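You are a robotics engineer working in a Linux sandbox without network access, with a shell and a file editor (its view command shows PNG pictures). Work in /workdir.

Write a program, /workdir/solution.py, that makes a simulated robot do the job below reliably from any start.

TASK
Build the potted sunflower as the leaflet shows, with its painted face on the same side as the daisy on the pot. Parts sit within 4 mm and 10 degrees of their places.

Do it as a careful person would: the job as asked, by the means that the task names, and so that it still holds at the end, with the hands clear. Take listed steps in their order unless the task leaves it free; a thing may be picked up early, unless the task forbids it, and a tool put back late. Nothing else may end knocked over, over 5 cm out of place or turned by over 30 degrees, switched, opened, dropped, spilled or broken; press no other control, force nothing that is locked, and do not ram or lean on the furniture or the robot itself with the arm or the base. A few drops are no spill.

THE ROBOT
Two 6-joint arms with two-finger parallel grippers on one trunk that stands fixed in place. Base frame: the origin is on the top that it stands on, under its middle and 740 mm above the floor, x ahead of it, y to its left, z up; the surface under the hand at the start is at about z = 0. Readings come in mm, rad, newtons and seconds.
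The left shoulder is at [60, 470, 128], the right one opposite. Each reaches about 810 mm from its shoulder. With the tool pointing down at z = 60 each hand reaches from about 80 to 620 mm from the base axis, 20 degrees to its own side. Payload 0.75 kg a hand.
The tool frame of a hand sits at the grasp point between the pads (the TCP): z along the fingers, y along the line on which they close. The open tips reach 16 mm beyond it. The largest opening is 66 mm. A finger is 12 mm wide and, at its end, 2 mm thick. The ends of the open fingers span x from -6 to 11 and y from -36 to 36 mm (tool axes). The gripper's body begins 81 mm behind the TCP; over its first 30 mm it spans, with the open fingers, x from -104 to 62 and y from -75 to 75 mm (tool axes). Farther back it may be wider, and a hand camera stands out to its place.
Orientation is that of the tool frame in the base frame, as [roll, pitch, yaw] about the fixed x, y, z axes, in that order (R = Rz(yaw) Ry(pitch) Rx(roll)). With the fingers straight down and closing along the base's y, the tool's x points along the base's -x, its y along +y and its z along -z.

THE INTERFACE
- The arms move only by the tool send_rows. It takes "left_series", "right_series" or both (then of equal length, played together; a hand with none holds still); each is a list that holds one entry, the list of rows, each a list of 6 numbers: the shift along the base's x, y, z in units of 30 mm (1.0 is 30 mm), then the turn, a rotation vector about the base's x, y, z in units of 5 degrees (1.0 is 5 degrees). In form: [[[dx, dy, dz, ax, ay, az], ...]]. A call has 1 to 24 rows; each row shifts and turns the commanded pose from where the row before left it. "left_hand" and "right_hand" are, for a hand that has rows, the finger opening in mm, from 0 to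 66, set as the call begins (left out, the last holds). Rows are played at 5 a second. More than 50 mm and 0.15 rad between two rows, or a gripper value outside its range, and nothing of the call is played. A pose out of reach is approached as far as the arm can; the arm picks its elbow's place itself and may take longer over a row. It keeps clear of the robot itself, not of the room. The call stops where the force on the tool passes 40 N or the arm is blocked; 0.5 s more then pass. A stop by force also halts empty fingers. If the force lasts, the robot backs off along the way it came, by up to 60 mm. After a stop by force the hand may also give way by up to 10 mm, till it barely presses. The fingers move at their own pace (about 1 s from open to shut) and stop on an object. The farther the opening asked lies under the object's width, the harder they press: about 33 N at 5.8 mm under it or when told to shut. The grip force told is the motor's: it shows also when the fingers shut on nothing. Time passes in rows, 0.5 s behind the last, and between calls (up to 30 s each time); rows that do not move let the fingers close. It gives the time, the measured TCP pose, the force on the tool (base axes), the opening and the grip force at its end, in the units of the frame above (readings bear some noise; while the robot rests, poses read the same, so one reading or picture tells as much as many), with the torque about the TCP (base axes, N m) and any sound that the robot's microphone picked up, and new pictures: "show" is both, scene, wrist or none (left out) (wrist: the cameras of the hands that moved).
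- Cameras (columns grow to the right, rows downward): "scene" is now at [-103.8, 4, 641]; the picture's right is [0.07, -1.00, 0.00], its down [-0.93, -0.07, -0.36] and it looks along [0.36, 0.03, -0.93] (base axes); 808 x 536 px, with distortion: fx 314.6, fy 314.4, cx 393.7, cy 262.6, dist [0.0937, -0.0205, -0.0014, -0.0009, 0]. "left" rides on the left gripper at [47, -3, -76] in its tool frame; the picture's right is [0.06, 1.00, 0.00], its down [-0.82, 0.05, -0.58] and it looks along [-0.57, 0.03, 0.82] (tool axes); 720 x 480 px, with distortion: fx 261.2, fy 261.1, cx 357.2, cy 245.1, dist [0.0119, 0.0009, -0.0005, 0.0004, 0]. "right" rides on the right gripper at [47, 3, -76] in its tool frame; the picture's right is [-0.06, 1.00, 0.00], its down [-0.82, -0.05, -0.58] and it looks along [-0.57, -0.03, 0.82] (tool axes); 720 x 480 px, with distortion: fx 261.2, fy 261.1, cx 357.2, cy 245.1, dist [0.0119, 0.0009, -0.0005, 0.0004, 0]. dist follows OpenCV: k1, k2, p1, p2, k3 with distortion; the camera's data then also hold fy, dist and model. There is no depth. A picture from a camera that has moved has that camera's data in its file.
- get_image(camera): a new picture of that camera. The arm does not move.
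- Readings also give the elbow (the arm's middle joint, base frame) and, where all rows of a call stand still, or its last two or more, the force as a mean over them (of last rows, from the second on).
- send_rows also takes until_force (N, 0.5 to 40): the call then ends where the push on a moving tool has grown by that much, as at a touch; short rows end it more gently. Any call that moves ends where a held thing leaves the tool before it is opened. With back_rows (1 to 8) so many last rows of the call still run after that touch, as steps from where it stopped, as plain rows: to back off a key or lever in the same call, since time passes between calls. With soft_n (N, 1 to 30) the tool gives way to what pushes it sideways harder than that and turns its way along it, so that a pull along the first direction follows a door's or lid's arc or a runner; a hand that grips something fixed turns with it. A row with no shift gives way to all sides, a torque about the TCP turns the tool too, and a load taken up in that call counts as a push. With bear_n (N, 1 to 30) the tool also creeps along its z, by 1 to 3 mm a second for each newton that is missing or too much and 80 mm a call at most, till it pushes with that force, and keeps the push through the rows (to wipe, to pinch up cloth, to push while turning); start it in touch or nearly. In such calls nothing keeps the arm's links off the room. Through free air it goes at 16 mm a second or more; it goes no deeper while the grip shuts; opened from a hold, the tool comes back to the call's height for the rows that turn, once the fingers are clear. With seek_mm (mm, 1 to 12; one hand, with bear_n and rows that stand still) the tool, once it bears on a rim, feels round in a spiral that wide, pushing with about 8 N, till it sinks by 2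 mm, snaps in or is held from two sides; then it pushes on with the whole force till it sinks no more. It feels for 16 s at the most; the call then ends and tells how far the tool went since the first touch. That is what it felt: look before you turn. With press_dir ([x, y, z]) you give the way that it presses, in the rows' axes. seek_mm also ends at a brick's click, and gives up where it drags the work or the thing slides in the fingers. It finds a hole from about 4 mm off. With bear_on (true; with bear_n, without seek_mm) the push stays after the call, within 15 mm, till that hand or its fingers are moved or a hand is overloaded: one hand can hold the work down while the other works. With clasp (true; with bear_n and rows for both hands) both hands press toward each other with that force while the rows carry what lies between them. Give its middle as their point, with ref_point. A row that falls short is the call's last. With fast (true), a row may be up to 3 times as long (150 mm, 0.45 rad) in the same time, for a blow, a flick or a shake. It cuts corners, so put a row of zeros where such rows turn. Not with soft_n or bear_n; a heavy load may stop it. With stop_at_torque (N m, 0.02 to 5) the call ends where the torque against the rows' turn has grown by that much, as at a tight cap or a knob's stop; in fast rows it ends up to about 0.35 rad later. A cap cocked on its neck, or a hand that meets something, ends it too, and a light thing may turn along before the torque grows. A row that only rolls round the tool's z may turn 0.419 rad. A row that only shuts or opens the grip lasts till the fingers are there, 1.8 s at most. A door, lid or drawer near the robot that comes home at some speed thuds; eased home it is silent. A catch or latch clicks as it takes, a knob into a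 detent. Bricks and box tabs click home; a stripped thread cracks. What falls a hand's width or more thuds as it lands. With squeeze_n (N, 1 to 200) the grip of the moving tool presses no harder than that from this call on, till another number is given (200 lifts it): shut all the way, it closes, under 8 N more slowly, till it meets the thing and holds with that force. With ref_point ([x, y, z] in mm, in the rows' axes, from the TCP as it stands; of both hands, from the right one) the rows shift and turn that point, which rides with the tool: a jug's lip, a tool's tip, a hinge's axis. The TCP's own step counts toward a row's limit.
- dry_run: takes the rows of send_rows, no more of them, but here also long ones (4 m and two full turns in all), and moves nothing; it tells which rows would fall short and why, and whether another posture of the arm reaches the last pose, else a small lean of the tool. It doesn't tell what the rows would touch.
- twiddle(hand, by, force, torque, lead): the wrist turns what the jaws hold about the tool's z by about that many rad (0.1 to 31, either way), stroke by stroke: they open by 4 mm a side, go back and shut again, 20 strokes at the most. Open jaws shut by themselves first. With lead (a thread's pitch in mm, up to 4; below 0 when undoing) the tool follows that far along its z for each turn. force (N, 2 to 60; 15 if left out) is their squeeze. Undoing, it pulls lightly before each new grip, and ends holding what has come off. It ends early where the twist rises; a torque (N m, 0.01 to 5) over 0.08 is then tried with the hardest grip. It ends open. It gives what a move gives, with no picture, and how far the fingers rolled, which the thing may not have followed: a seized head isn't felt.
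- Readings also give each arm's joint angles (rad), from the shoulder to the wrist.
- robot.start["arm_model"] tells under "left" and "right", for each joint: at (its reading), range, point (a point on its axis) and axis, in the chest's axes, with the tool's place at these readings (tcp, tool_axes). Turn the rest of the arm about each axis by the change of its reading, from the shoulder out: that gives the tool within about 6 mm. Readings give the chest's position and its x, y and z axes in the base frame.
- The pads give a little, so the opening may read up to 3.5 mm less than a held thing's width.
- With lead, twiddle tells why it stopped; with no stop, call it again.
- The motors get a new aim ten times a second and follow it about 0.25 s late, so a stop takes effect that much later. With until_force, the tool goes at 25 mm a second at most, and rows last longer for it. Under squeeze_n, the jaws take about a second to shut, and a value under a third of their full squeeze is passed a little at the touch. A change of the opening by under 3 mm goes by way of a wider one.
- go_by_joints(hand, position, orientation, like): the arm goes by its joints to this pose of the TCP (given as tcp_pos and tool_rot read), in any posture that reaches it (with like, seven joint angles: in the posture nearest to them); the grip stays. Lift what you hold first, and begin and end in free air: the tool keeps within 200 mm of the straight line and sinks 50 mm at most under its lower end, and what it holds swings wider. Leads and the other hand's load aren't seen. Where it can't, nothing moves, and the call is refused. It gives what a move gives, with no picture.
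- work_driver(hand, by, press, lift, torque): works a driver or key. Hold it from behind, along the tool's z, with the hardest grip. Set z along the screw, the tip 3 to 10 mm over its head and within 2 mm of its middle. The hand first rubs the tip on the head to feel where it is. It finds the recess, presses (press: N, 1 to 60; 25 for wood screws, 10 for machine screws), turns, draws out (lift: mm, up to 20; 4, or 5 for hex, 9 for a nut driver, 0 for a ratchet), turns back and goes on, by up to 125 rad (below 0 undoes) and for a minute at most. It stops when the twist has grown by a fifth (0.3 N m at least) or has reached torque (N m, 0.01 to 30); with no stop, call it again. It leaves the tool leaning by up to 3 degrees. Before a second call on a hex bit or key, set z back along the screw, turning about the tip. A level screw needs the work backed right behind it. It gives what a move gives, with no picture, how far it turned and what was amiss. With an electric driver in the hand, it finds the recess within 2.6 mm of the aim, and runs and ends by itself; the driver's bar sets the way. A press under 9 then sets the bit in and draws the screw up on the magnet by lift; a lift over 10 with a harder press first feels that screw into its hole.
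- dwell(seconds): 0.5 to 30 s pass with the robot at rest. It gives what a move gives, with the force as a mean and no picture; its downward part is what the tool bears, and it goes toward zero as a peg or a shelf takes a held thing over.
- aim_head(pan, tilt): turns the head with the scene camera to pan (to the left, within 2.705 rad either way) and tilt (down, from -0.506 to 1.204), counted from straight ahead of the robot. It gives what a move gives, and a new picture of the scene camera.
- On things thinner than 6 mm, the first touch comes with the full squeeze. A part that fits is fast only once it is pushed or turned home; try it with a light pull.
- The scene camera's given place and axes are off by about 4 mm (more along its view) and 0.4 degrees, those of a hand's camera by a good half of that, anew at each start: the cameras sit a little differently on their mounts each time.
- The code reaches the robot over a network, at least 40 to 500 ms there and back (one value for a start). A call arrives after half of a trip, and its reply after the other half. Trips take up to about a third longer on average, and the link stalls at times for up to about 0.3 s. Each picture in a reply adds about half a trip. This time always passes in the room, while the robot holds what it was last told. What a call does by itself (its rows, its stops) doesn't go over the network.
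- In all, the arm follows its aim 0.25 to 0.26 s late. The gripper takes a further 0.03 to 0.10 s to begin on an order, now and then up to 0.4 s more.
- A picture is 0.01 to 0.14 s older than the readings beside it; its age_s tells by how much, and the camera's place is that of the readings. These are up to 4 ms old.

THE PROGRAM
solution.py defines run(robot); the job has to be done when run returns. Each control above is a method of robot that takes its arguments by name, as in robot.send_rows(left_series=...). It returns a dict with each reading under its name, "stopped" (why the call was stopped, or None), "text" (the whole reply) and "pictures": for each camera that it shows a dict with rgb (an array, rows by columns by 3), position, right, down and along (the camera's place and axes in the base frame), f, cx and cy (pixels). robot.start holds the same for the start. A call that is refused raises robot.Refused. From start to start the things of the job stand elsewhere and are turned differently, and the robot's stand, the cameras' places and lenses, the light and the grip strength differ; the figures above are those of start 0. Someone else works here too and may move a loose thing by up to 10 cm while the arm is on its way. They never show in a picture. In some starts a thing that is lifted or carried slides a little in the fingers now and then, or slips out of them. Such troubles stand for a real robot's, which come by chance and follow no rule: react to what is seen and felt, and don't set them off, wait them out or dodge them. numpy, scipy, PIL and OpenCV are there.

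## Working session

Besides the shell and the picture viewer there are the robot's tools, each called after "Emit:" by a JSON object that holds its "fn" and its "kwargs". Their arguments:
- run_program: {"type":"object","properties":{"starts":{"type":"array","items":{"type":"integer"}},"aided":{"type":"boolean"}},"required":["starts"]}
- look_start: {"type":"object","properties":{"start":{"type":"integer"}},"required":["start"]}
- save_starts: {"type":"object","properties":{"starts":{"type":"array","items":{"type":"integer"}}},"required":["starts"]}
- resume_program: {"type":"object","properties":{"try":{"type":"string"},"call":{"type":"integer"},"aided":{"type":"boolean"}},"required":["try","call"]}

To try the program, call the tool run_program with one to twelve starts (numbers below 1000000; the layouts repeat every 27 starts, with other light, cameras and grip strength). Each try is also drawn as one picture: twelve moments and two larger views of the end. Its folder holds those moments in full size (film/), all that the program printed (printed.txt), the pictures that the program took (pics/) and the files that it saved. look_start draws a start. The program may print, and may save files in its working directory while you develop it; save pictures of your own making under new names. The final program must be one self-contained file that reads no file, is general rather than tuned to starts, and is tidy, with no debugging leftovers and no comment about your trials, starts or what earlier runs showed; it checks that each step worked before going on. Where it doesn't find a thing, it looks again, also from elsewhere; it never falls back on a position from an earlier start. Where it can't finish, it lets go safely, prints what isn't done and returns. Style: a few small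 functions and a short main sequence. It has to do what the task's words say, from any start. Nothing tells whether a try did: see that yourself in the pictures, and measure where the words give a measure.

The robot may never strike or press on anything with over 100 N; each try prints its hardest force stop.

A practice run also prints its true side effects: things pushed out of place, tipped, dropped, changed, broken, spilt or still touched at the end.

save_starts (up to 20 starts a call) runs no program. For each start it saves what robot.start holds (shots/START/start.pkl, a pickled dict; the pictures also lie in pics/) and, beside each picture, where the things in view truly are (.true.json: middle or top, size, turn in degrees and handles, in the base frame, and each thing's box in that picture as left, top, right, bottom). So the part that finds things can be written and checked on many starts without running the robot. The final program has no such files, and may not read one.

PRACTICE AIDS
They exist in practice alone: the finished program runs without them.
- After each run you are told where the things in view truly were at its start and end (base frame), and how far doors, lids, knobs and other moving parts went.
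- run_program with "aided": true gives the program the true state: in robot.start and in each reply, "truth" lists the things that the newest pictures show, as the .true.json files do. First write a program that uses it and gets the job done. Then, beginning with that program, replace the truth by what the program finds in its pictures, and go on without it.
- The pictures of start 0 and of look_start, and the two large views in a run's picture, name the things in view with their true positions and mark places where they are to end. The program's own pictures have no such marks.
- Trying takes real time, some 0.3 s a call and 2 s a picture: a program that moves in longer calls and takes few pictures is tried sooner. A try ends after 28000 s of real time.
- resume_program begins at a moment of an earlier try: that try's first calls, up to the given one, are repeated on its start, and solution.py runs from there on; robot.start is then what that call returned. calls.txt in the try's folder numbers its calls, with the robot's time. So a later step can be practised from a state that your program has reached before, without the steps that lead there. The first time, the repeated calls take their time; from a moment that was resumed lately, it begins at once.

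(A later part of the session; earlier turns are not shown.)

```bash
cd /workdir && wc -l src/*.py && cat src/a_geo.py src/b_shapes.py src/c_see.py
```

```text
   89 src/a_geo.py
   50 src/b_shapes.py
  276 src/c_see.py
  138 src/d_arm.py
  208 src/e_plan.py
  211 src/f_find.py
  280 src/g_build.py
 1252 total
"""Builds the potted sunflower: stem into the pot, leaves and clip onto the stem, disc into the clip.

The hands lie some degrees off their readings, so each arm first calibrates itself on the pot. Every
pose then comes from fitting the outlines of simple solids to the pictures. Lengths are in mm.
"""
import collections
import itertools
import math
import operator

import cv2
import numpy as np
from numpy.linalg import inv, norm
from scipy.ndimage import gaussian_filter1d
from scipy.spatial import ConvexHull, cKDTree
from scipy.spatial.distance import cdist
from scipy.spatial.transform import Rotation

# ---------------------------------------------------------------- poses and solids

X, Y, Z = np.eye(3)
REST = np.zeros(3)
first = operator.itemgetter(0)


def pose(turn=REST, shift=REST):
    """A 4 x 4 pose from a rotation vector in degrees and a shift."""
    matrix = np.eye(4)
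    matrix[:3, :3] = cv2.Rodrigues(np.radians(np.asarray(turn, float)))[0]
    matrix[:3, 3] = shift
    return matrix


def framed(axes, origin):
    return pose(Rotation.from_matrix(np.transpose(axes)).as_rotvec(degrees=True), origin)


def turn_of(matrix):
    return np.degrees(cv2.Rodrigues(matrix[:3, :3])[0][:, 0])


def gap(goal, now):
    """The turn (degrees) and the shift that lead from one pose to another, in base axes."""
    return np.r_[turn_of(goal @ inv(now)), goal[:3, 3] - now[:3, 3]]


def moved(matrix, points):
    return np.asarray(points) @ matrix[:3, :3].T + matrix[:3, 3]


def lifted(matrix, height):
    return pose(shift=height * Z) @ matrix


def tilt_of(matrix):
    return np.degrees(np.arccos(np.clip(matrix[2, 2], -1, 1)))


def yaw_of(matrix):
    return np.degrees(np.arctan2(matrix[1, 0] - matrix[0, 1], matrix[0, 0] + matrix[1, 1]))


def block(xs, ys, zs, bevel=0.0):
    """The corners of a box whose edges are cut back by the bevel."""
    corners = np.array(list(itertools.product(xs, ys, zs)), float)
    inward = bevel * np.sign(corners.mean(0) - corners)
    return np.unique(np.vstack([corners + inward * (1 - axis) for axis in np.eye(3)]), axis=0)


def lathe(*rings, sides=40):
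    """The corners of a round solid given as (radius, height) pairs."""
    angles = np.arange(sides) * 2 * np.pi / sides
    return np.vstack([np.c_[r * np.cos(angles), r * np.sin(angles), np.full(sides, z)] for r, z in rings])


def skin(shape, spacing):
    """Points spread over a shape's surface."""
    points = []
    for _, _, corners in shape:
        for a, b, c in corners[ConvexHull(corners, qhull_options="QJ").simplices]:
            parts = int(max(norm(a - b), norm(a - c), norm(b - c)) / spacing) + 1
            u, v = np.tril_indices(parts + 1)
            points.append(a + (np.outer(u - v, b - a) + np.outer(v, c - a)) / parts)
    points = np.vstack([corners for _, _, corners in shape] + points)
    return points[np.unique(np.round(points / spacing) @ [1, 1e3, 1e6], return_index=True)[1]]


class Trouble(Exception):
    """A step did not work."""


# ---------------------------------------------------------------- the things' shapes
# A shape lists convex solids as (layer, tint, corners). In a picture a higher layer hides a lower one;
# a solid without a tint is only an obstacle. Every part stands on its origin with the leaves' plane
# along x and the daisy's side toward -y; the disc has its origin in its middle.

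def blade(side):
    widths = {0: 2, 0.05: 5.1, 0.13: 9.2, 0.25: 12.8, 0.4: 14.3, 0.55: 14, 0.7: 10.6, 0.85: 6.6, 1: 1.3}
    return np.array([[side * (11 + 54.9 * along - 0.39 * skin), edge * width, 5.9 + 24.2 * along + 0.92 * skin]
                     for along, width in widths.items() for edge in (-1, 1) for skin in (-1.25, 1.25)])


def drawing(points):
    return moved(pose(61 * X, (0, -96.5, 3)), np.c_[np.array(points)[:, :2], np.zeros(len(points))])


def square(half, *heights):
    return block((-half, half), (-half, half), heights)


POT = [(2, "clay", lathe((51.6, 58.6), (53.1, 74.6), (51.8, 76.1), sides=48)),
       (2, "clay", lathe((37.9, 0), (38.9, 1.5), (48.3, 58))), (3, "dark", square(5.45, 71.6))]
STEM = [(4, "green", square(4.95, 0, 150)), (4, "green", lathe((11, 60), (11, 62), sides=24))]
LEAVES = [(4, "green", lathe((10.7, 0), (11.9, 1.2), (11.9, 17.7), (10.7, 18.9), sides=24)),
          (4, "green", blade(1)), (4, "green", blade(-1)), (5, "dark", square(5.37, 18.9))]
CLIP = [(4, "green", block((-19.7, 19.7), (-7.7, 7.7), (19, 41), bevel=1.4)),
        (4, "green", lathe((11.7, 0), (12.9, 1.2), (12.9, 18.5), (11.7, 19.7), sides=24))]
DISC = [(6, "any", moved(pose(90 * X), lathe((60, -0.6), (60, 0.6), sides=60)))]
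BOARD = [(0, None, square(24, 9, 39)), (0, None, block((-145, 45), (-155, 45), (0, 9)))]
HOLDER = [(0, None, block((-65, 65), (-35, 35), (0, 32)))]
LEAFLET = [(1, "dark", drawing([(side * x - 151, y) for side in (-1, 1) for x, y in ((18, 151), (31, 157), (46, 224), (22, 236))])),
           (1, "dark", drawing(lathe((52.7, 0), sides=20) + (125.5, 66.9, 0))),
           (0, None, np.vstack([block((-210, 210), (-97, 97), [0]), block((-210, 210), [48], [265])]))]
SHOULDERS = [(0, None, lathe((120, 0), (118, 60), (110, 90), (78, 170)) + (60, y, 0)) for y in (-470, 470)]
MAST = [(0, None, lathe((48, 0), (36, 140))), (0, None, np.vstack([lathe((24, 90)), lathe((24, 570)) - 162 * X]))]

FINGER = np.vstack([block((-0.95, 8.94), (-0.2, 1.7), [15.5]), block((-27.1, 26), [7.15], [-54.2]),
                    block((-27.1, 22.4), [32.5], [-54.2])])
KNUCKLE = block((-27, 33), (6, 30), (-75, -55))
HAND = [(9, None, corners) for corners in (
    block((-28, 30), (-75, 75), (-115, -78)), block((-108, -28), (-28, 28), (-135, -80)),
    block((30, 62), (-14, 14), (-100, -62)), lathe((42, -115), (48, -235), sides=12))]
PAD = np.array([3.5, 0, 8])       # the middle of the grip in the tool frame
CAMERA = np.array([47, 0, -76])


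def fingers(opening):
    return [(layer, tint, (corners + Y * opening / 2) * [1, side, 1])
            for side in (-1, 1) for layer, tint, corners in ((8, "dark", FINGER), (9, None, KNUCKLE))]


# ---------------------------------------------------------------- seeing

class Guess:
    """Six unknown numbers, expected to lie within their spread of zero."""

    def __init__(self, spread):
        self.spread, self.value = np.array(spread, float), np.zeros(6)

    def pose(self):
        return pose(self.value[:3], self.value[3:])


def loose(degrees, millimetres):
    return Guess([degrees] * 3 + [millimetres] * 3)


class Thing:
    """A shape with a pose in the base frame or, while an arm holds it, in that arm's tool frame."""

    def __init__(self, shape, frame, arm=None):
        self.shape, self.frame, self.arm, self.guess, self.cloud = shape, frame, arm, loose(0.01, 0.01), None
        self.middle = shape[0][2].mean(0)

    def local(self):
        """The pose with the guess, which turns a held thing about the pads and any other about its middle."""
        if self.arm:
            return pose(shift=PAD) @ self.guess.pose() @ pose(shift=-PAD) @ self.frame
        return self.frame @ pose(shift=self.middle) @ self.guess.pose() @ pose(shift=-self.middle)

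    def pose(self, reading=None):
        return self.arm.tool(reading) @ self.local() if self.arm else self.local()

    def centre(self):
        return moved(self.pose(), self.middle)

    def doubt(self, guess):
        """Takes the pose found so far as the start of a new guess."""
        self.frame, self.guess = self.local(), guess
        return guess

    def points(self):
        if self.cloud is None:
            self.cloud = skin(self.shape, 4 if self.shape[0][0] > 1 else 7)
        return self.cloud


class Shot:
    """One picture with the readings that go with it."""

    def __init__(self, picture, reading, arms, arm=None):
        self.lens, self.reading, self.arm = picture, reading, arm
        self.told = framed([picture["right"], picture["down"], picture["along"]], picture["position"])
        self.slack = loose(0.1, 0.4)
        self.hands = [Thing(fingers(each.read("grip_width", reading)) + HAND * (each is not arm), pose(), each) for each in arms]
        self.rgb = picture["rgb"].astype(np.float32)
        smooth = cv2.GaussianBlur(self.rgb, (0, 0), 0.8)
        red, green, blue = cv2.split(smooth)
        self.tints = {
            "green": np.clip(((green - np.maximum(red, blue)) / (green + 25) - 0.05) / 0.15, 0, 1),
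            "clay": np.clip(((red - green) / (red + 25) - 0.13) / 0.12, 0, 1),
            "yellow": np.clip(((2 * green - red - blue) / (green + 25) - 0.12) / 0.15, 0, 1) * (red > green),
            "dark": -np.log((red + green + blue) / 3 + 15) / 0.8,
            "any": np.log(smooth + 15) / 0.8,
        }

    def camera(self):
        if not self.arm:
            return self.told @ self.slack.pose()
        return self.arm.amend(self.reading) @ self.told @ self.arm.mount.pose() @ self.slack.pose()

    def relative(self, thing):
        """A thing's pose in the camera's frame; what rides on the same hand is spared the slack."""
        seen = inv(self.camera()) @ thing.pose(self.reading)
        return self.slack.pose() @ seen if self.arm and thing.arm is self.arm else seen

    def project(self, points):
        """Pixels of points in the camera's frame."""
        flat = points[..., :2] / np.maximum(points[..., 2:], 2)
        x, y = flat[..., :1], flat[..., 1:]
        k1, k2, p1, p2, _ = self.lens["dist"]
        r2 = np.minimum(x * x + y * y, 3)
        bent = flat * (1 + k1 * r2 + k2 * r2 * r2 + 2 * (p2 * x + p1 * y) * (r2 < 3)) + r2 * [p2, p1]
        return bent * [self.lens["f"], self.lens["fy"]] + [self.lens["cx"], self.lens["cy"]]

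    def pixels(self, points):
        return self.project(moved(inv(self.camera()), points))

    def ground(self, pixels, height):
        """Where the rays through these pixels cross a level plane."""
        lens = np.array([[self.lens["f"], 0, self.lens["cx"]], [0, self.lens["fy"], self.lens["cy"]], [0, 0, 1]])
        flat = cv2.undistortPoints(np.array(pixels, float).reshape(-1, 1, 2), lens, np.array(self.lens["dist"], float))
        camera = self.camera()
        rays = np.c_[flat[:, 0], np.ones(len(flat))] @ camera[:3, :3].T
        return camera[:3, 3] + rays * (height - camera[2, 3]) / np.minimum(rays[:, 2:], -1e-3)


def sample(image, pixels, how=cv2.INTER_LINEAR):
    return cv2.remap(image, pixels.astype(np.float32), None, how, borderMode=cv2.BORDER_REPLICATE)


def contrast(inside, outside):
    """How much a tint falls off, or how much a full colour changes."""
    return inside - outside if inside.ndim == 2 else norm(inside - outside, axis=2)


def rim(corners):
    """Those corners of a solid (camera's frame) that make its outline, in their order."""
    corners = corners[corners[:, 2] > 3]
    if len(corners) < 3:
        return corners[:0]
    return corners[cv2.convexHull(np.float32(300 * corners[:, :2] / corners[:, 2:]), returnPoints=False)[:, 0]]


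def layers(shot, things):
    """A picture of which layer is uppermost at each pixel."""
    image = np.zeros(shot.rgb.shape[:2], np.uint8)
    solids = [(layer, moved(seen, corners)) for thing in dict.fromkeys([*things, *shot.hands]) for seen in [shot.relative(thing)]
              for layer, _, corners in thing.shape]
    for layer, corners in sorted(solids, key=lambda solid: solid[0]):
        ring = rim(corners)
        if layer and len(ring):
            cv2.fillConvexPoly(image, np.int32(shot.project(ring) * 8), layer, shift=3)
    image[:2] = image[-2:] = image[:, :2] = image[:, -2:] = 255
    return image


def outline(shot, thing, mask, spacing=2.5):
    """Yields for each solid its tint and the points, pixels and outward normals of its visible outline."""
    seen, camera = shot.relative(thing), shot.camera()
    in_stand = not thing.arm and (thing.shape is STEM or thing.shape is DISC)
    hidden_below = thing.centre()[2] - 38 if in_stand else -np.inf
    for layer, tint, corners in thing.shape:
        ring = rim(moved(seen, corners))
        if not tint or len(ring) < 3:
            continue
        ring = np.vstack([ring, ring[:1]])
        steps = np.diff(shot.project(ring), axis=0)
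        lengths = norm(steps, axis=1) + 1e-9
        ends = np.cumsum(lengths)
        along = np.arange(spacing / 2, ends[-1], max(spacing, ends[-1] / 250))
        if len(along) < 3:
            continue
        side = np.searchsorted(ends, along)
        back = ((ends[side] - along) / lengths[side])[:, None]
        points = back * ring[side] + (1 - back) * ring[side + 1]
        pixels, normals = shot.project(points), steps[side, ::-1] * [1, -1] / lengths[side, None]
        near = sample(mask, pixels[:, None] + normals[:, None] * [[-1], [1.8], [3]], cv2.INTER_NEAREST)
        free = (near[:, 0] <= layer) & (near[:, 1:] < layer).all(1) & (moved(camera, points)[:, 2] > hidden_below)
        if free.any():
            yield tint, points[free], pixels[free], normals[free]


def find_edges(shot, tint, pixels, normals, reach):
    """How far along each normal the tint ends, and whether such an edge is there at all."""
    if tint == "any" and reach > 3:      # from afar the petals' edge would pass for the disc's dark rim
        tint = "dark"
    steps = np.arange(-reach - 1.5, reach + 2)
    profile = sample(shot.tints[tint], pixels[:, None] + normals[:, None] * steps[:, None])
    drops = contrast(profile[:, :-3], profile[:, 3:])
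    places = steps[:-3] + 1.5
    best = np.argmax(np.minimum(drops, 1.2) * np.exp(-0.5 * (places / reach) ** 2), axis=1)
    offsets, fine = places[best], np.arange(-2, 2.1, 0.5)
    for _ in range(2):
        colours = sample(shot.rgb, pixels[:, None] + normals[:, None] * (offsets[:, None] + fine)[..., None])
        change = ((colours[:, 2:] - colours[:, :-2]) ** 2).sum(2) ** 2 + 1e-6
        offsets = offsets + change @ fine[1:-1] / change.sum(1)
    return offsets, drops[np.arange(len(best)), best] > 0.3


def measure(shot, thing, mask, reach):
    """The outline's misfit in pixels, its slope by a small motion in the camera's frame, and what was found."""
    found = [(points, normals, *find_edges(shot, tint, pixels, normals, reach))
             for tint, points, pixels, normals in outline(shot, thing, mask)]
    if not found:
        return np.zeros(0), np.zeros((0, 6)), np.zeros(0, bool)
    points, normals, offsets, there = map(np.concatenate, zip(*found))
    slope = np.c_[normals, -(normals * points[:, :2]).sum(1) / points[:, 2]] * shot.lens["f"] / points[:, 2:]
    return offsets, np.c_[np.cross(points, slope), slope], there


def leverage(shot, thing, guesses):
    """How the thing moves in the camera's frame with each unknown number."""
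    before, result = inv(shot.relative(thing)), np.zeros((6, 6 * len(guesses)))
    used = [shot.slack, thing.guess] + [g for arm in (shot.arm, thing.arm) if arm for g in (arm.offsets, arm.mount)]
    for index, guess in enumerate(guesses):
        for axis in range(6 * (guess in used)):
            guess.value[axis] += 1e-4
            step = shot.relative(thing) @ before
            guess.value[axis] -= 1e-4
            result[:, 6 * index + axis] = np.r_[step[2, 1], step[0, 2], step[1, 0], step[:3, 3]] / 1e-4
    return result


def fit(sights, guesses, others=(), reaches=(6, 4, 3, 2, 2)):
    """Adjusts the guesses till each (shot, thing) pair's outline lies on the edges in the picture.

    Returns for each pair how many outline points are in view and how many of them lie on an edge.
    """
    shots = list(dict.fromkeys(shot for shot, _ in sights))
    things = list(dict.fromkeys([thing for _, thing in sights] + list(others)))
    guesses = list(guesses) + [shot.slack for shot in shots]
    spread = np.concatenate([guess.spread for guess in guesses] + [np.full(len(sights), 0.3)])
    for reach in reaches:
        masks = {shot: layers(shot, things) for shot in shots}
        rows, misfits, counts = [], [], []
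        for (shot, thing), swell in zip(sights, np.eye(len(sights))):
            offsets, slopes, there = measure(shot, thing, masks[shot], reach)
            rows.append(np.c_[slopes[there] @ leverage(shot, thing, guesses), np.tile(swell, (there.sum(), 1))])
            misfits.append(offsets[there])
            counts.append((len(offsets), np.sum(there & (abs(offsets) < 1.2))))
        rows, misfits = np.vstack(rows), np.concatenate(misfits)
        values = np.concatenate([guess.value for guess in guesses] + [np.zeros(len(sights))])
        step = np.zeros(len(values))
        for scale in np.geomspace(reach, max(0.5, reach / 8), 5):
            weighted = rows.T / (1 + ((misfits - rows @ step) / scale) ** 2) ** 2 / max(0.6, scale / 2) ** 2
            step = np.linalg.solve(weighted @ rows + np.diag(spread ** -2.0), weighted @ misfits - values / spread ** 2)
        for guess, change in zip(guesses, step[:6 * len(guesses)].reshape(-1, 6)):
            guess.value += change
    return np.array(counts)


def slide(shot, thing, mask, reach, stride=2.0):
    """Slides the outline over the picture; returns the best match (0 to 1) and its shift in pixels."""
    grid = np.arange(-(reach // stride), reach // stride + 1) * stride
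    shifts = np.stack(np.meshgrid(grid, grid), -1).reshape(-1, 2)
    score, count = np.zeros(len(shifts)), 0
    for tint, _, pixels, normals in outline(shot, thing, mask, spacing=1.5 * stride):
        inside, outside = (sample(shot.tints[tint], (pixels + side * stride * normals)[:, None] + shifts) for side in (-0.8, 1.1))
        score += np.clip(contrast(inside, outside), -0.3, 1).sum(0)
        count += len(pixels)
    best = np.argmax(score - 1e-3 * norm(shifts, axis=1))
    return score[best] / max(count, 10), shifts[best]


def aim(shot, thing, reach, stride=2.0):
    """Turns the camera's slack so that the thing's outline comes to lie where it matches best."""
    score, shift = slide(shot, thing, layers(shot, [thing]), reach, stride)
    centre = moved(shot.relative(thing), thing.middle)
    before = centre / centre[2]
    after = before + np.r_[shift / shot.lens["f"], 0]
    shot.slack.value[:3] += np.degrees(np.cross(after / norm(after), before / norm(before)))
    return score


def candidates(shot, shape, tint, rests, known):
    """The poses of a shape that explain the patches of its tint, with their scores, the best first."""
    taken = cv2.dilate(layers(shot, [thing for thing in known if thing.shape is not LEAFLET]), np.ones((3, 3))) > 0
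    patches = cv2.morphologyEx(np.uint8((shot.tints[tint] > 0.5) & ~taken), cv2.MORPH_CLOSE, np.ones((5, 5)))
    _, _, boxes, middles = cv2.connectedComponentsWithStats(patches)
    found = []
    for rest, yaws in rests:
        if any(score > 0.8 for score, _ in found):
            break
        thing = Thing(shape, rest)
        level = thing.centre()[2]
        for (_, _, width, height, area), middle in zip(boxes[1:], middles[1:]):
            spot = shot.ground(middle, level)[0]
            scale = shot.lens["f"] / norm(spot - shot.camera()[:3, 3])
            if area < 150 * scale ** 2 or not on_bench(spot, known):
                continue
            stride, tried = max(2, 3 * scale), []
            for yaw in yaws:
                thing.frame = pose(yaw * Z) @ rest
                thing.frame[:3, 3] += spot - thing.centre()
                score, shift = slide(shot, thing, layers(shot, [thing]), max(width, height) / 3 + 2 * stride, stride)
                tried.append((score, pose(shift=shot.ground(middle + shift, level)[0] - spot) @ thing.frame))
            found.append(max(tried, key=first))
    return sorted(found, key=first, reverse=True)


def on_bench(spot, known):
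    """Whether a spot lies between the arms and not behind the leaflet."""
    hidden = any(abs(x) < 215 and y > -92 for thing in known if thing.shape is LEAFLET for x, y, _ in [moved(inv(thing.pose()), spot)])
    return -100 < spot[0] < 600 and abs(spot[1]) < 520 and not hidden
```

```bash
cd /workdir && cat src/d_arm.py src/e_plan.py
```

```text
# ---------------------------------------------------------------- the arms

def swing(about_z, about_y):
    cz, sz, cy, sy = math.cos(about_z), math.sin(about_z), math.cos(about_y), math.sin(about_y)
    return np.array([[cz * cy, -sz, cz * sy], [sz * cy, cz, sz * sy], [-sy, 0, cy]])


def span(a, b):
    """About how far the hand sweeps between two sets of joint angles."""
    return norm((a - b) * [550, 550, 400, 230, 230, 110], axis=-1)


class Arm:
    """One arm: its kinematics, the errors of its readings and its plain motions."""
    JOINTS = [0, 1, 3, 4, 5, 6]
    LOWEST = np.array([-2.2, -0.9, 0.5, -2.6, 0.3, -2.9])
    HIGHEST = np.array([2.2, 1.1, 2.85, 2.6, 2.1, 2.9])
    UPPER_ARM, FOREARM, HAND = np.array([59.55, 0, 300]), 300, 199.75

    def __init__(self, bench, side):
        start = bench.robot.start
        model = start["arm_model"][side]
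        self.bench, self.side = bench, side
        self.shoulder = np.add(model["point"][1], start["chest position"])
        self.signs = np.where([1, 0, 0, 1, 0, 1], np.sign(model["axis"][0][2]), 1)
        self.offsets, self.mount = Guess([1.2, 1.2, 1.2, 3, 3, 3]), Guess([0.3, 0.3, 0.3, 2.5, 2.5, 3.5])
        self.unknown, self.command = [self.offsets, self.mount], self.joints()
        self.barred = np.zeros((0, 6))      # joint angles beyond which the robot would not go

    def read(self, name, reading=None):
        return (reading or self.bench.reading)[f"{self.side}_{name}"]

    def joints(self, reading=None):
        return np.array(self.read("joint angles", reading))[self.JOINTS]

    def chain(self, joints):
        """The tool's pose, the joints' axes, and the elbow and wrist, for angles without errors."""
        waist, shoulder, elbow, twist, bend, roll = joints * self.signs
        upper, fore, tool = swing(waist, shoulder), swing(waist, shoulder + elbow), np.eye(4)
        hand, middle = fore @ swing(twist, bend), self.shoulder + upper @ self.UPPER_ARM
        wrist = middle + self.FOREARM * fore[:, 2]
        tool[:3, :3], tool[:3, 3] = hand @ swing(roll, 0), wrist + self.HAND * hand[:, 2]
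        return tool, np.array([Z, upper[:, 1], upper[:, 1], fore[:, 2], hand[:, 1], hand[:, 2]]), middle, wrist

    def posture(self, joints):
        """The same, as it truly is when the motors read these angles."""
        return self.chain(joints + np.radians(self.offsets.value))

    def true(self, joints):
        return self.posture(joints)[0]

    def amend(self, reading=None):
        """Turns a pose as it is read into the true one."""
        joints = self.joints(reading)
        return self.true(joints) @ inv(self.chain(joints)[0])

    def tool(self, reading=None):
        roll, pitch, yaw = self.read("tool_rot", reading)
        told = pose(np.degrees(roll) * X, self.read("tcp_pos", reading))
        told[:3, :3] = swing(yaw, pitch) @ told[:3, :3]
        return self.amend(reading) @ told

    def toward(self, goal, joints, now=None):
        """The change of the joints that takes the tool to a pose nearby."""
        tool, axes, elbow, wrist = self.posture(joints)
        levers = tool[:3, 3] - [self.shoulder, self.shoulder, elbow, wrist, wrist, wrist]
        slopes = np.c_[np.degrees(axes), np.cross(axes, levers)] * self.signs[:, None]
        return np.linalg.solve(slopes @ slopes.T + np.eye(6), slopes @ gap(goal, tool if now is None else now))

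    def solve(self, goal):
        """The joint angles that bring the tool to a pose, or None."""
        x, y, z = reach = goal[:3, 3] - self.HAND * goal[:3, 2] - self.shoulder
        upper, crook, far = norm(self.UPPER_ARM), math.atan2(self.UPPER_ARM[0], self.UPPER_ARM[2]), norm(reach)
        if not 100 < far < upper + self.FOREARM:
            return None
        waist, elbow = math.atan2(y, x), math.acos((far ** 2 - upper ** 2 - self.FOREARM ** 2) / (2 * upper * self.FOREARM))
        shoulder = math.atan2(math.hypot(x, y), z) - math.asin(self.FOREARM * math.sin(elbow) / far)
        hand = swing(waist, shoulder + elbow).T @ goal[:3, :3]
        joints = np.array([waist, shoulder - crook, elbow + crook, math.atan2(hand[1, 2], hand[0, 2]),
                           math.acos(np.clip(hand[2, 2], -1, 1)), math.atan2(hand[2, 1], -hand[2, 0])])
        joints = joints * self.signs - np.radians(self.offsets.value)
        return joints if np.all((joints > self.LOWEST) & (joints < self.HIGHEST)) else None

    def send(self, commands, opening=None):
        """Plays commanded joint angles, a row for each."""
        poses = [self.chain(joints)[0] for joints in [self.command, *commands]]
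        rows = [(np.roll(gap(b, a), 3) / [30, 30, 30, 5, 5, 5]).tolist() for a, b in zip(poses, poses[1:])]
        grip = {} if opening is None else {self.side + "_hand": opening}
        for index in range(0, len(rows), 24):
            self.bench.call("send_rows", **{self.side + "_series": [rows[index:index + 24]]}, **grip)
        self.command = commands[-1]

    def grip(self, opening):
        self.send([self.command] * 6, opening)

    def sweep(self, corners, pace=40):
        """Goes through these joint angles at so many mm a row; the command's lead over the joints fades on the way."""
        points = [self.joints()]
        for corner in corners:
            poses = [self.chain(joints)[0] for joints in np.linspace(points[-1], corner, 9)]
            steps = np.array([gap(b, a) for a, b in zip(poses, poses[1:])])
            rows = 8 * max(norm(steps[:, 3:], axis=1).max(), 5 * norm(steps[:, :3], axis=1).max()) / pace
            points += [*np.linspace(points[-1], corner, int(rows) + 2)[1:], corner]
        gone = np.cumsum(span(np.diff(points, axis=0), 0))
        self.send(points[1:] + np.outer(np.exp(-gone / 500), self.command - points[0]))

    def follow(self, corners):
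        """The same, but it halts shortly before the end to take up how far the arm hangs behind."""
        before, last = [self.joints(), *corners][-2:]
        self.sweep([*corners[:-1], last + (before - last) * 90 / max(span(before, last), 180)])
        self.sweep([last])

    def glide(self, goal, stride, resistance=9):
        """Goes straight to a pose in strides, making up for the lag; False if something holds it back."""
        last = self.tool()
        way, calm = gap(goal, last), np.array(self.read("force"))
        strides = int(max(norm(way[3:]), 3 * norm(way[:3])) / stride) + 1
        for _ in range(strides):
            ahead = pose(way[:3] / strides) @ last
            ahead[:3, 3] = last[:3, 3] + way[3:] / strides
            step = self.toward(ahead, self.joints(), last) + 0.5 * self.toward(last, self.joints(), self.tool())
            self.send([self.command + step])
            last = ahead
            behind, push = np.array([gap(last, self.tool())[3:], calm - self.read("force")]) @ way[3:]
            if behind > 2 * norm(way[3:]) and push > resistance * norm(way[3:]):
                return False
        return True

    def settle(self, goal, across=0.9, along=1.8):
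        """Creeps up on a pose; the joints stick and slip, so it stops as soon as it is near enough."""
        for tries in range(10):
            miss = gap(goal, self.tool()) / (1 + tries / 10)
            if norm(miss[3:5]) < across and abs(miss[5]) < along and norm(miss[:3]) < 1:
                return
            gain = np.clip(norm(miss[3:]) / 8, 0.45, 0.8)
            self.send([self.command + gain * self.toward(goal, self.joints(), self.tool())])


# ---------------------------------------------------------------- moving among the things

OPEN = 66
FINGER_SKIN, HAND_SKIN = skin(fingers(0)[2:], 4), skin(HAND, 10)
LIMB_SKIN = skin([(0, None, block(*[(-40, 40)] * 3, bevel=20))], 18)


class Bench:
    """The robot, and what is known of the things in front of it."""

    def __init__(self, robot):
        self.robot, self.reading, self.dice = robot, robot.start, np.random.default_rng(0)
        self.arms = self.left, self.right = Arm(self, "left"), Arm(self, "right")
        self.things, self.built = {"robot": Thing(MAST + SHOULDERS, pose())}, []
        self.tried = []                        # the tool's poses in the grasps chosen so far
        self.walls = np.array([680, 595])      # the walls stand beyond these x and y
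        self.head = loose(0.4, 4)              # how the head's camera lies off its reading
        self.steady = True                     # whether the pot is known to be where it was measured

    def other(self, arm):
        return self.left if arm is self.right else self.right

    def load(self, arm):
        return [thing for thing in self.things.values() if thing.arm is arm]

    def call(self, control, **arguments):
        """Calls the robot and keeps its readings; a call that is cut short is trouble."""
        try:
            self.reading = getattr(self.robot, control)(**arguments)
        except self.robot.Refused as refusal:
            raise Trouble(f"a call was refused: {refusal}") from refusal
        if self.reading["stopped"] or "out of reach" in self.reading["text"]:
            for arm in self.arms:
                arm.command = arm.joints()
                if f"{arm.side} hand out of reach" in self.reading["text"]:
                    arm.barred = np.vstack([arm.barred, arm.joints()])
            raise Trouble(self.reading["stopped"] or "a pose was out of reach")

    def shoot(self, *arms):
        """A picture from the camera of each of these hands."""
        self.call("send_rows", **{arm.side + "_series": [[[0] * 6]] for arm in arms}, show="wrist")
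        return [Shot(self.reading["pictures"][arm.side], self.reading, self.arms, arm) for arm in arms]

    def overview(self):
        self.call("aim_head", pan=0.0, tilt=1.1)
        shot = Shot(self.reading["pictures"]["scene"], self.reading, self.arms)
        shot.slack = self.head
        return shot


def hand_points(bench, arm, opening=None):
    """Points of an arm's load, fingers and hand, in its tool frame."""
    apart = Y * (arm.read("grip_width") if opening is None else opening) / 2
    return np.vstack([moved(thing.local(), thing.points()) for thing in bench.load(arm)]
                     + [(FINGER_SKIN + apart) * [1, side, 1] for side in (-1, 1)] + [HAND_SKIN])


def bulk(bench, arm, joints):
    """Points of a whole arm at these joint angles."""
    tool, _, elbow, wrist = arm.posture(joints)
    limbs = np.vstack([np.linspace(arm.shoulder, elbow, 6), np.linspace(elbow, wrist, 6)])
    return np.vstack([moved(tool, hand_points(bench, arm))] + [LIMB_SKIN + limb for limb in limbs])


class Room:
    """What one arm has to keep clear of: the things, and the other arm where it is and where it is bound."""
    ALONG = np.linspace(0, 1, 8)[:, None]

    def __init__(self, bench, arm, opening=None, without=(), bound=()):
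        other, self.arm, self.walls = bench.other(arm), arm, bench.walls
        things = [thing for thing in bench.things.values() if not thing.arm and thing not in without]
        self.tree = cKDTree(np.vstack([moved(thing.pose(), thing.points()) for thing in things]
                                      + [bulk(bench, other, joints) for joints in [other.joints(), *bound]]),
                            leafsize=32, compact_nodes=False, balanced_tree=False)
        self.hand = hand_points(bench, arm, opening)
        self.body = np.arange(len(self.hand)) >= len(self.hand) - len(HAND_SKIN)
        self.cells, self.cell_of = np.unique(np.round(self.hand / 20) * 20, axis=0, return_inverse=True)

    def distances(self, points, limit):
        return np.minimum(self.tree.query(points, distance_upper_bound=limit)[0], points[:, 2] + 3)

    def clearance(self, joints, enough=20, fine=1.0):
        """The arm's least distance from anything, up to enough; that of the fingers and their load counts fine times."""
        tool, axes, elbow, wrist = self.arm.posture(joints)
        cells, (x, y, _), upper = moved(tool, self.cells), axes[1], elbow - self.arm.shoulder
        near = (self.distances(cells, enough + 24) < enough + 24)[self.cell_of.ravel()]
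        hand = self.distances(moved(tool, self.hand[near]), enough + 6)
        heel = elbow[1] + 0.2 * x * upper[2] + 38 * abs(y) + 12      # the back corner of the upper arm
        return min(np.where(self.body[near], hand - 6, hand * fine).min(initial=enough),
                   self.distances(elbow + self.ALONG * (wrist - elbow), enough + 48).min() - 48,
                   cdist(cells, elbow - self.ALONG * upper).min() - 65,
                   (self.walls - cells[:, :2]).min() - 10, 5 * (self.walls[1] - heel),
                   (wrist - self.arm.shoulder) @ [y, -x, 0] - 110,
                   span(self.arm.barred, joints).min(initial=np.inf) - 30)

    def rise(self, joints):
        """The joint angles straight above these at which the arm is clear, or as high as it reaches."""
        tool = self.arm.true(joints)
        for height in range(10, 160, 10):
            higher = self.arm.solve(lifted(tool, height))
            if higher is None or height > 35 and self.clearance(joints) > 17:
                break
            joints = higher
        return joints

    def comfort(self, tool, headroom=36):
        """How much room the arm has, from things and from its joints' limits, on its way down to a pose."""
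        room = 16
        for height in np.linspace(0, headroom, headroom // 12 + 1):
            joints = self.arm.solve(lifted(tool, height))
            if joints is None or room < 4:
                return -1
            room = min(room, self.clearance(joints, 16, 2.5), 3 + 80 * min(*joints - Arm.LOWEST, *Arm.HIGHEST - joints))
        return room


def route(bench, room, goal, margin, trials):
    """Joint angles that lead to the goal clear of everything, or None; ways are grown from both ends."""
    arm, ends = room.arm, np.array([room.arm.joints(), goal])
    tight, trees = [room.clearance(end, margin + 2) - 2 for end in ends], [[[end]] for end in ends]

    def clear(a, b):
        way = bench.dice.permutation(np.linspace(a, b, int(span(a, b) / 15) + 2))
        return all(room.clearance(joints, margin) >= min(margin, *(tight + 0.15 * span(ends, joints))) for joints in way)

    for trial in range(trials):
        own, others = trees[trial % 2], trees[1 - trial % 2]
        way = own[bench.dice.integers(len(own))]
        if trial:
            tool, (up, back) = arm.true(way[-1]), bench.dice.uniform(-30, 110, 2).clip(0)
            via = way[-1] + arm.toward(lifted(tool @ pose(shift=-back * Z), up), way[-1])
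            way = way + [np.clip(bench.dice.normal(via, min(0.2, 0.005 * trial)), Arm.LOWEST + 0.2, Arm.HIGHEST)]
            if not clear(*way[-2:]):
                continue
            own.append(way)
        for other in sorted(others, key=lambda other: span(other[-1], way[-1]))[:2]:
            if clear(way[-1], other[-1]):
                corners = other + way[::-1] if trial % 2 else way + other[::-1]
                for index in range(len(corners) - 2, 0, -1):
                    if clear(corners[index - 1], corners[index + 1]):
                        del corners[index]
                return corners[1:]
    return None


def travel(bench, arm, goal):
    """Takes the arm to these joint angles."""
    room = Room(bench, arm)
    corners = goal is not None and (route(bench, room, goal, 20, 300) or route(bench, room, goal, 10, 500))
    if not corners:
        raise Trouble(f"the {arm.side} arm finds no clear way")
    arm.follow(corners)


def withdraw(bench, arm):
    """Lifts the hand straight out from among the things, gently at first if it holds something."""
    top = arm.true(Room(bench, arm, None if bench.load(arm) else OPEN).rise(arm.joints()))
    if bench.load(arm) and not arm.glide(lifted(arm.tool(), min(28, gap(top, arm.tool())[5])), 6, 22):
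        raise Trouble(f"the {arm.side} hand is held down")
    arm.glide(top, 15, 22)
    if not bench.load(arm):
        arm.grip(OPEN)


def upright(heading, lean, point):
    """A tool pose with the fingers down, swung by the lean toward the heading."""
    return pose(heading * Z, point) @ pose((180 - lean) * Y)


def park(bench, arm):
    """Takes the arm out of the way and out of the head's view of the things."""
    goal = arm.solve(upright(0, 0, (310, np.sign(arm.shoulder[1]) * 440, 290)))
    if span(goal, arm.joints()) > 60:
        travel(bench, arm, goal)


def park_both(bench):
    for arm in sorted(bench.arms, key=lambda arm: len(bench.load(arm))):
        park(bench, arm)


def look(bench, arm, point, distance, elevation, seen=(), margin=15, flat=None, rolled=0, bound=()):
    """Takes a picture of a point from about this distance and elevation, from another side than before.

    A flat thing is not to be seen edge-on, and the place has to be out of the way of where the other arm is bound.
    """
    room, staying, wishes, ways = Room(bench, arm), Room(bench, arm, bound=bound), [], 0
    sides = [shot.camera()[:2, 3] - point[:2] for shot in seen]
    for _ in range(700):
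        heading, roll = bench.dice.uniform(-180, 180, 2)
        farther, steeper = abs(bench.dice.normal(0, 55)), bench.dice.normal(0, 14)
        ray = pose(heading * Z, point) @ pose((90 + elevation + steeper) * Y) @ pose(roll * Z, (0, 0, -distance - farther))
        apart = [abs((heading - np.degrees(np.arctan2(-y, -x)) + 180) % 360 - 180) for x, y in sides]
        cost = farther / 40 + abs(steeper) / 12 + abs(roll - rolled) / 120 - min([80] + [min(a, 200 - a) for a in apart]) / 20
        if flat:
            cost += max(0, 40 - abs((heading - yaw_of(flat.pose()) + 90) % 180 - 90)) / 5
        wishes.append((cost, ray))
    for _, ray in sorted(wishes, key=first):
        joints = arm.solve(ray @ pose(20 * Y) @ pose(shift=-CAMERA))
        sight = np.linspace(ray[:3, 3], point, 12)[:7]
        if ways < 8 and joints is not None and staying.clearance(joints, margin) >= margin and room.distances(sight, 16).min() > 15:
            corners, ways = route(bench, room, joints, margin + 5, 80), ways + 1
            if corners:
                arm.follow(corners)
                return bench.shoot(arm)[0]
    raise Trouble(f"the {arm.side} hand finds no place to look from")
```

```bash
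cd /workdir && cat src/f_find.py
```

```text
# ---------------------------------------------------------------- finding the things

def resting(shape, turn, level=4):
    """The pose of a shape that is turned over like this and lies on a level."""
    frame = pose(turn)
    return lifted(frame, level - min(moved(frame, corners)[:, 2].min() for _, _, corners in shape))


def lying(shape, turns, spacing):
    return [(resting(shape, turn), range(0, 360 if norm(turn) % 180 else 180, spacing)) for turn in turns]


KINDS = {   # name: shape, tint of its patch, and the poses and yaws in which it may stand or lie
    "leaflet": (LEAFLET, "clay", [(pose(), range(-126, -53, 3))]),
    "pot": (POT, "clay", [(pose(), [0])]),
    "disc": (DISC, "yellow", [(pose(shift=70 * Z), range(-180, 0, 8))]),
    "leaves": (LEAVES, "green", lying(LEAVES, [REST, 24 * Y, 90 * X, 180 * X], 12)),
    "stem": (STEM, "green", [(resting(STEM, REST, 11), [0, 45])] + lying(STEM, [94 * X], 8)),
    "clip": (CLIP, "green", lying(CLIP, [REST, 71 * Y, 97 * X, 180 * X], 20)),
}
ON_BENCH = [0.01, 0.01, 30, 8, 8, 0.01]      # spreads of a pose: three turns in degrees, then three shifts


def share(counts):
    """What part of the outline in view lies on edges."""
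    total, matched = np.sum(counts, axis=0)
    return matched / max(total, 30)


def match(bench, shots, spreads, starts=8):
    """Fits things, each within its spread, to pictures; starts afresh while the worst one fits poorly."""
    sights, best = [(shot, thing) for shot in shots for thing in spreads], (-1, [])
    guesses = [thing.doubt(Guess(spread)) for thing, spread in spreads.items()]
    unknowns = guesses + [shot.slack for shot in shots]
    for _ in range(starts):
        counts = fit(sights, guesses, bench.things.values(), reaches=(12, 8, 6, 4, 3, 2, 2))
        shares = [share(counts[index::len(guesses)]) for index in range(len(guesses))]
        best = max(best, (min(shares), [guess.value.copy() for guess in unknowns]), key=first)
        if min(shares) > 0.6:
            break
        guess = guesses[np.argmin(shares)]
        guess.value = bench.dice.normal(0, 1.5 * guess.spread)
    for guess, value in zip(unknowns, best[1]):
        guess.value = value * (best[0] > 0.45)
    return best[0]


def record(bench, name, thing):
    """Notes where a thing is, and with it the stand that it is still in."""
    bench.things[name], frame = thing, thing.pose()
    if name == "stem" and tilt_of(frame) < 10 and frame[2, 3] < 20:
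        bench.things["board"] = Thing(BOARD, pose(((yaw_of(frame) + 45) % 90 - 45) * Z, frame[:3, 3] * [1, 1, 0]))
    if name == "disc" and abs(frame[2, 3] - 70) < 10:
        bench.things["holder"] = Thing(HOLDER, pose(yaw_of(frame) * Z, frame[:3, 3] * [1, 1, 0]))


def wide_views(bench, from_head):
    """Pictures of the bench, as many as are asked for: from the head and from the free hands."""
    if from_head:
        yield bench.overview()
    for x, y in ((150, -200), (150, 200), (150, 0), (0, -150), (0, 150), (330, -330), (330, 300)):
        arm = bench.left if y > 0 else bench.right
        if not bench.load(arm):
            shot = look(bench, arm, np.array([x, y, 0.0]), 380, 75, margin=35)
            park(bench, arm)
            yield shot
    yield bench.overview()


def survey(bench, names, wanted, from_head=True):
    """Finds these things roughly, and looks on from elsewhere till the wanted one is among them."""
    missing = list(names)
    for shot in wide_views(bench, from_head):
        for name in list(missing):
            known = [thing for key, thing in bench.things.items() if key not in missing or key == "leaflet" != name]
            found = candidates(shot, *KINDS[name], known)
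            if found and found[0][0] > 0.42:
                record(bench, name, Thing(KINDS[name][0], found[0][1]))
                missing.remove(name)
        if wanted not in missing:
            return
    raise Trouble(f"the {wanted} is not to be seen")


def sight_fingers(bench, arm):
    """Fits the place of a hand's camera to the fingers that it sees; the best of several starts counts."""
    shot, fits = bench.shoot(arm)[0], []
    sights = [(shot, shot.hands[bench.arms.index(arm)])]
    for shift in 5 * np.vstack([np.eye(3), -np.eye(3)]):
        arm.offsets.value, arm.mount.value = np.zeros(6), np.r_[REST, shift]
        fits.append((fit(sights, [arm.mount], reaches=(16, 10, 6, 4, 2))[0, 1], arm.mount.value))
    arm.mount.value = max(fits, key=first)[1]
    return sights


def circle_pot(bench, arm):
    """Looks at the pot from all round; returns what was sighted, with a first fit of the arm's errors."""
    pot, own, misses = bench.things["pot"], [], 0
    sights = sight_fingers(bench, arm) if arm.unknown else []
    for distance, elevation, rolled in ((260, 60, 0), (230, 40, 0), (210, 65, 70), (210, 30, -50),
                                        (150, 80, 0), (200, 30, 50), (190, 60, -90), (200, 25, 150)):
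        shot = look(bench, arm, pot.centre() - 20 * Z, distance, elevation, own[-2:], 35 - 5 * min(len(own), 3), rolled=rolled)
        if aim(shot, pot, 70 if len(own) < 4 else 25, 3) > 0.4:
            own.append(shot)
            sights.append((shot, pot))
            fit(sights, arm.unknown, bench.things.values(), reaches=(8, 5, 3))
        elif (misses := misses + 1) > 1 or len(own) > 2:
            raise Trouble("the pot is not where it was seen")
    park(bench, arm)
    return sights


def daisy_turn(bench, shots):
    """By how many degrees the daisy lies off the pot's -y; if the pictures show a plain wall, it is on the side they miss."""
    pot, turns = bench.things["pot"], np.arange(-180, 180, 2)
    outward = np.c_[np.sin(np.radians(turns)), -np.cos(np.radians(turns)), 0 * turns]
    wall = moved(pot.pose(), [outward * (38.7 + height / 6) + height * Z for height in (8, 53, *range(20, 44, 2))])
    normals, white, weight = (outward - Z / 6) @ pot.pose()[:3, :3].T, 0.1, 0.3
    for shot in shots:
        rays, pixels = shot.camera()[:3, 3] - wall, shot.pixels(wall)
        clay = sample(shot.tints["clay"], pixels)
        facing = np.maximum((rays * normals).sum(2) / norm(rays, axis=2) - 0.2, 0) * clay[0] * clay[1]
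        facing *= sample(layers(shot, bench.things.values()), pixels, cv2.INTER_NEAREST) == POT[0][0]
        white, weight = white + (facing * (1 - clay))[2:].sum(0), weight + facing[2:].sum(0)
    profile = gaussian_filter1d(white / weight, 5, mode="wrap")
    best = np.argmax(profile)
    if profile[best] < np.roll(profile, -best)[25:-25].max() + 0.15:
        raise Trouble("the daisy is not to be seen")
    return turns[best]


def measure_pot(bench):
    """Finds the pot's pose and the daisy's side exactly, and any unknown errors of the arms; returns the sights."""
    pot, sights = bench.things["pot"], circle_pot(bench, bench.left) + circle_pot(bench, bench.right)
    shots, errors = [shot for shot, thing in sights if thing is pot], bench.left.unknown + bench.right.unknown
    fit(sights, [pot.doubt(Guess(ON_BENCH))] + errors, bench.things.values(), reaches=(4, 3, 2))
    hole = Thing(POT[2:], pot.pose() @ pose(daisy_turn(bench, shots) * Z))
    fit([(shot, hole) for shot in shots], [hole.doubt(Guess([0.01, 0.01, 30, 0.01, 0.01, 0.01]))], bench.things.values(), reaches=[2] * 8)
    pot.doubt(Guess(ON_BENCH))
    pot.frame = hole.pose()
    counts = fit(sights, [pot.guess] + errors, bench.things.values(), reaches=(3, 2, 2, 2))
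    if sum(share([count]) < 0.55 for count in counts) > 2 or aim(bench.overview(), pot, 8) < 0.3:
        raise Trouble("the pictures of the pot do not agree")
    return sights


def tie_arms(bench, sights):
    """Makes both arms agree about the stem as well, which fixes how each of them is turned about the pot."""
    pot, stem = bench.things["pot"], bench.things["stem"]
    marks = [(shot, stem) for shot, thing in sights if thing is pot]
    guesses = [pot.guess, stem.doubt(Guess([1, 1, 30, 8, 8, 3]))] + bench.left.unknown + bench.right.unknown
    counts = fit(marks + sights, guesses, bench.things.values(), reaches=(12, 8, 6, 4, 3, 2))
    if min(map(share, np.array_split(counts[:len(marks)], 2))) < 0.5:
        fit(sights, guesses, bench.things.values(), reaches=(4, 3, 2))
    bench.left.unknown = bench.right.unknown = []
    aim(bench.overview(), pot, 8)


def find_wall(bench):
    """Finds the dark seam between the bench and the wall on the left."""
    shot, ys = bench.shoot(bench.left)[0], np.arange(560, 700)
    strip = np.array([[[x, y, 0] for y in ys] for x in range(200, 360, 5)])
    profile = np.median(sample(shot.tints["dark"], shot.pixels(strip)), axis=0)
    ridge = gaussian_filter1d(profile, 2) - gaussian_filter1d(profile, 12)
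    if ridge.max() > 0.05:
        bench.walls[1] = ys[np.argmax(ridge)] - 5


def shows_face(shots, disc):
    """Whether the disc's -y side is the one with the yellow petals."""
    petals, votes = moved(disc.pose() @ pose(90 * X), lathe((30, 0), (36, 0), (42, 0))), 0
    for shot in shots:
        eye = moved(inv(disc.pose()), shot.camera()[:3, 3])
        votes -= eye[1] / norm(eye) * (sample(shot.tints["yellow"], shot.pixels(petals)[None]).mean() - 0.4)
    return votes > 0


def best_fit(shots, shape, frames, others, enough=1.0):
    """Fits a shape to pictures from these poses in turn, till a share is enough; returns the best with its thing."""
    fits = []
    for frame in frames:
        thing = Thing(shape, frame)
        guess = thing.doubt(Guess([15, 0.01 if shape is DISC else 15, 15, 10, 10, 10]))
        counts = fit([(shot, thing) for shot in shots], [guess], others, reaches=(16, 12, 8, 6, 4, 3, 2, 2))
        fits.append((share(counts), thing))
        if fits[-1][0] > enough:
            break
    return max(fits, key=first)


def locate(bench, name):
    """Finds a part's pose exactly, from a few pictures of the nearer hand's camera."""
    shape, rough, shots = KINDS[name][0], bench.things[name], []
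    arm = bench.left if rough.centre()[1] > 0 else bench.right
    park(bench, bench.other(arm))
    for elevation in (60, 40, 50):
        distance = 140 if shape is CLIP else 180
        shots.append(look(bench, arm, rough.centre(), distance, elevation, shots, flat=shape is DISC and rough))
        shots[-1].slack = loose(0.2, 0.8)
    del bench.things[name]
    others = list(bench.things.values())
    seen = (frame for shot in shots for _, frame in candidates(shot, *KINDS[name], others)[:3])
    _, thing = best_fit(shots, shape, itertools.chain([rough.pose()], seen), others, 0.8)
    quality, thing = best_fit(shots, shape, [thing.pose() @ pose(spin * Z) for spin in (0, 30, -30, 90)], others)
    if quality < 0.55:
        raise Trouble(f"the {name} is not where it was seen")
    flip = 180 * (shape is DISC and not shows_face(shots, thing))
    record(bench, name, Thing(shape, thing.pose() @ pose(flip * Z)))
    return shots
```

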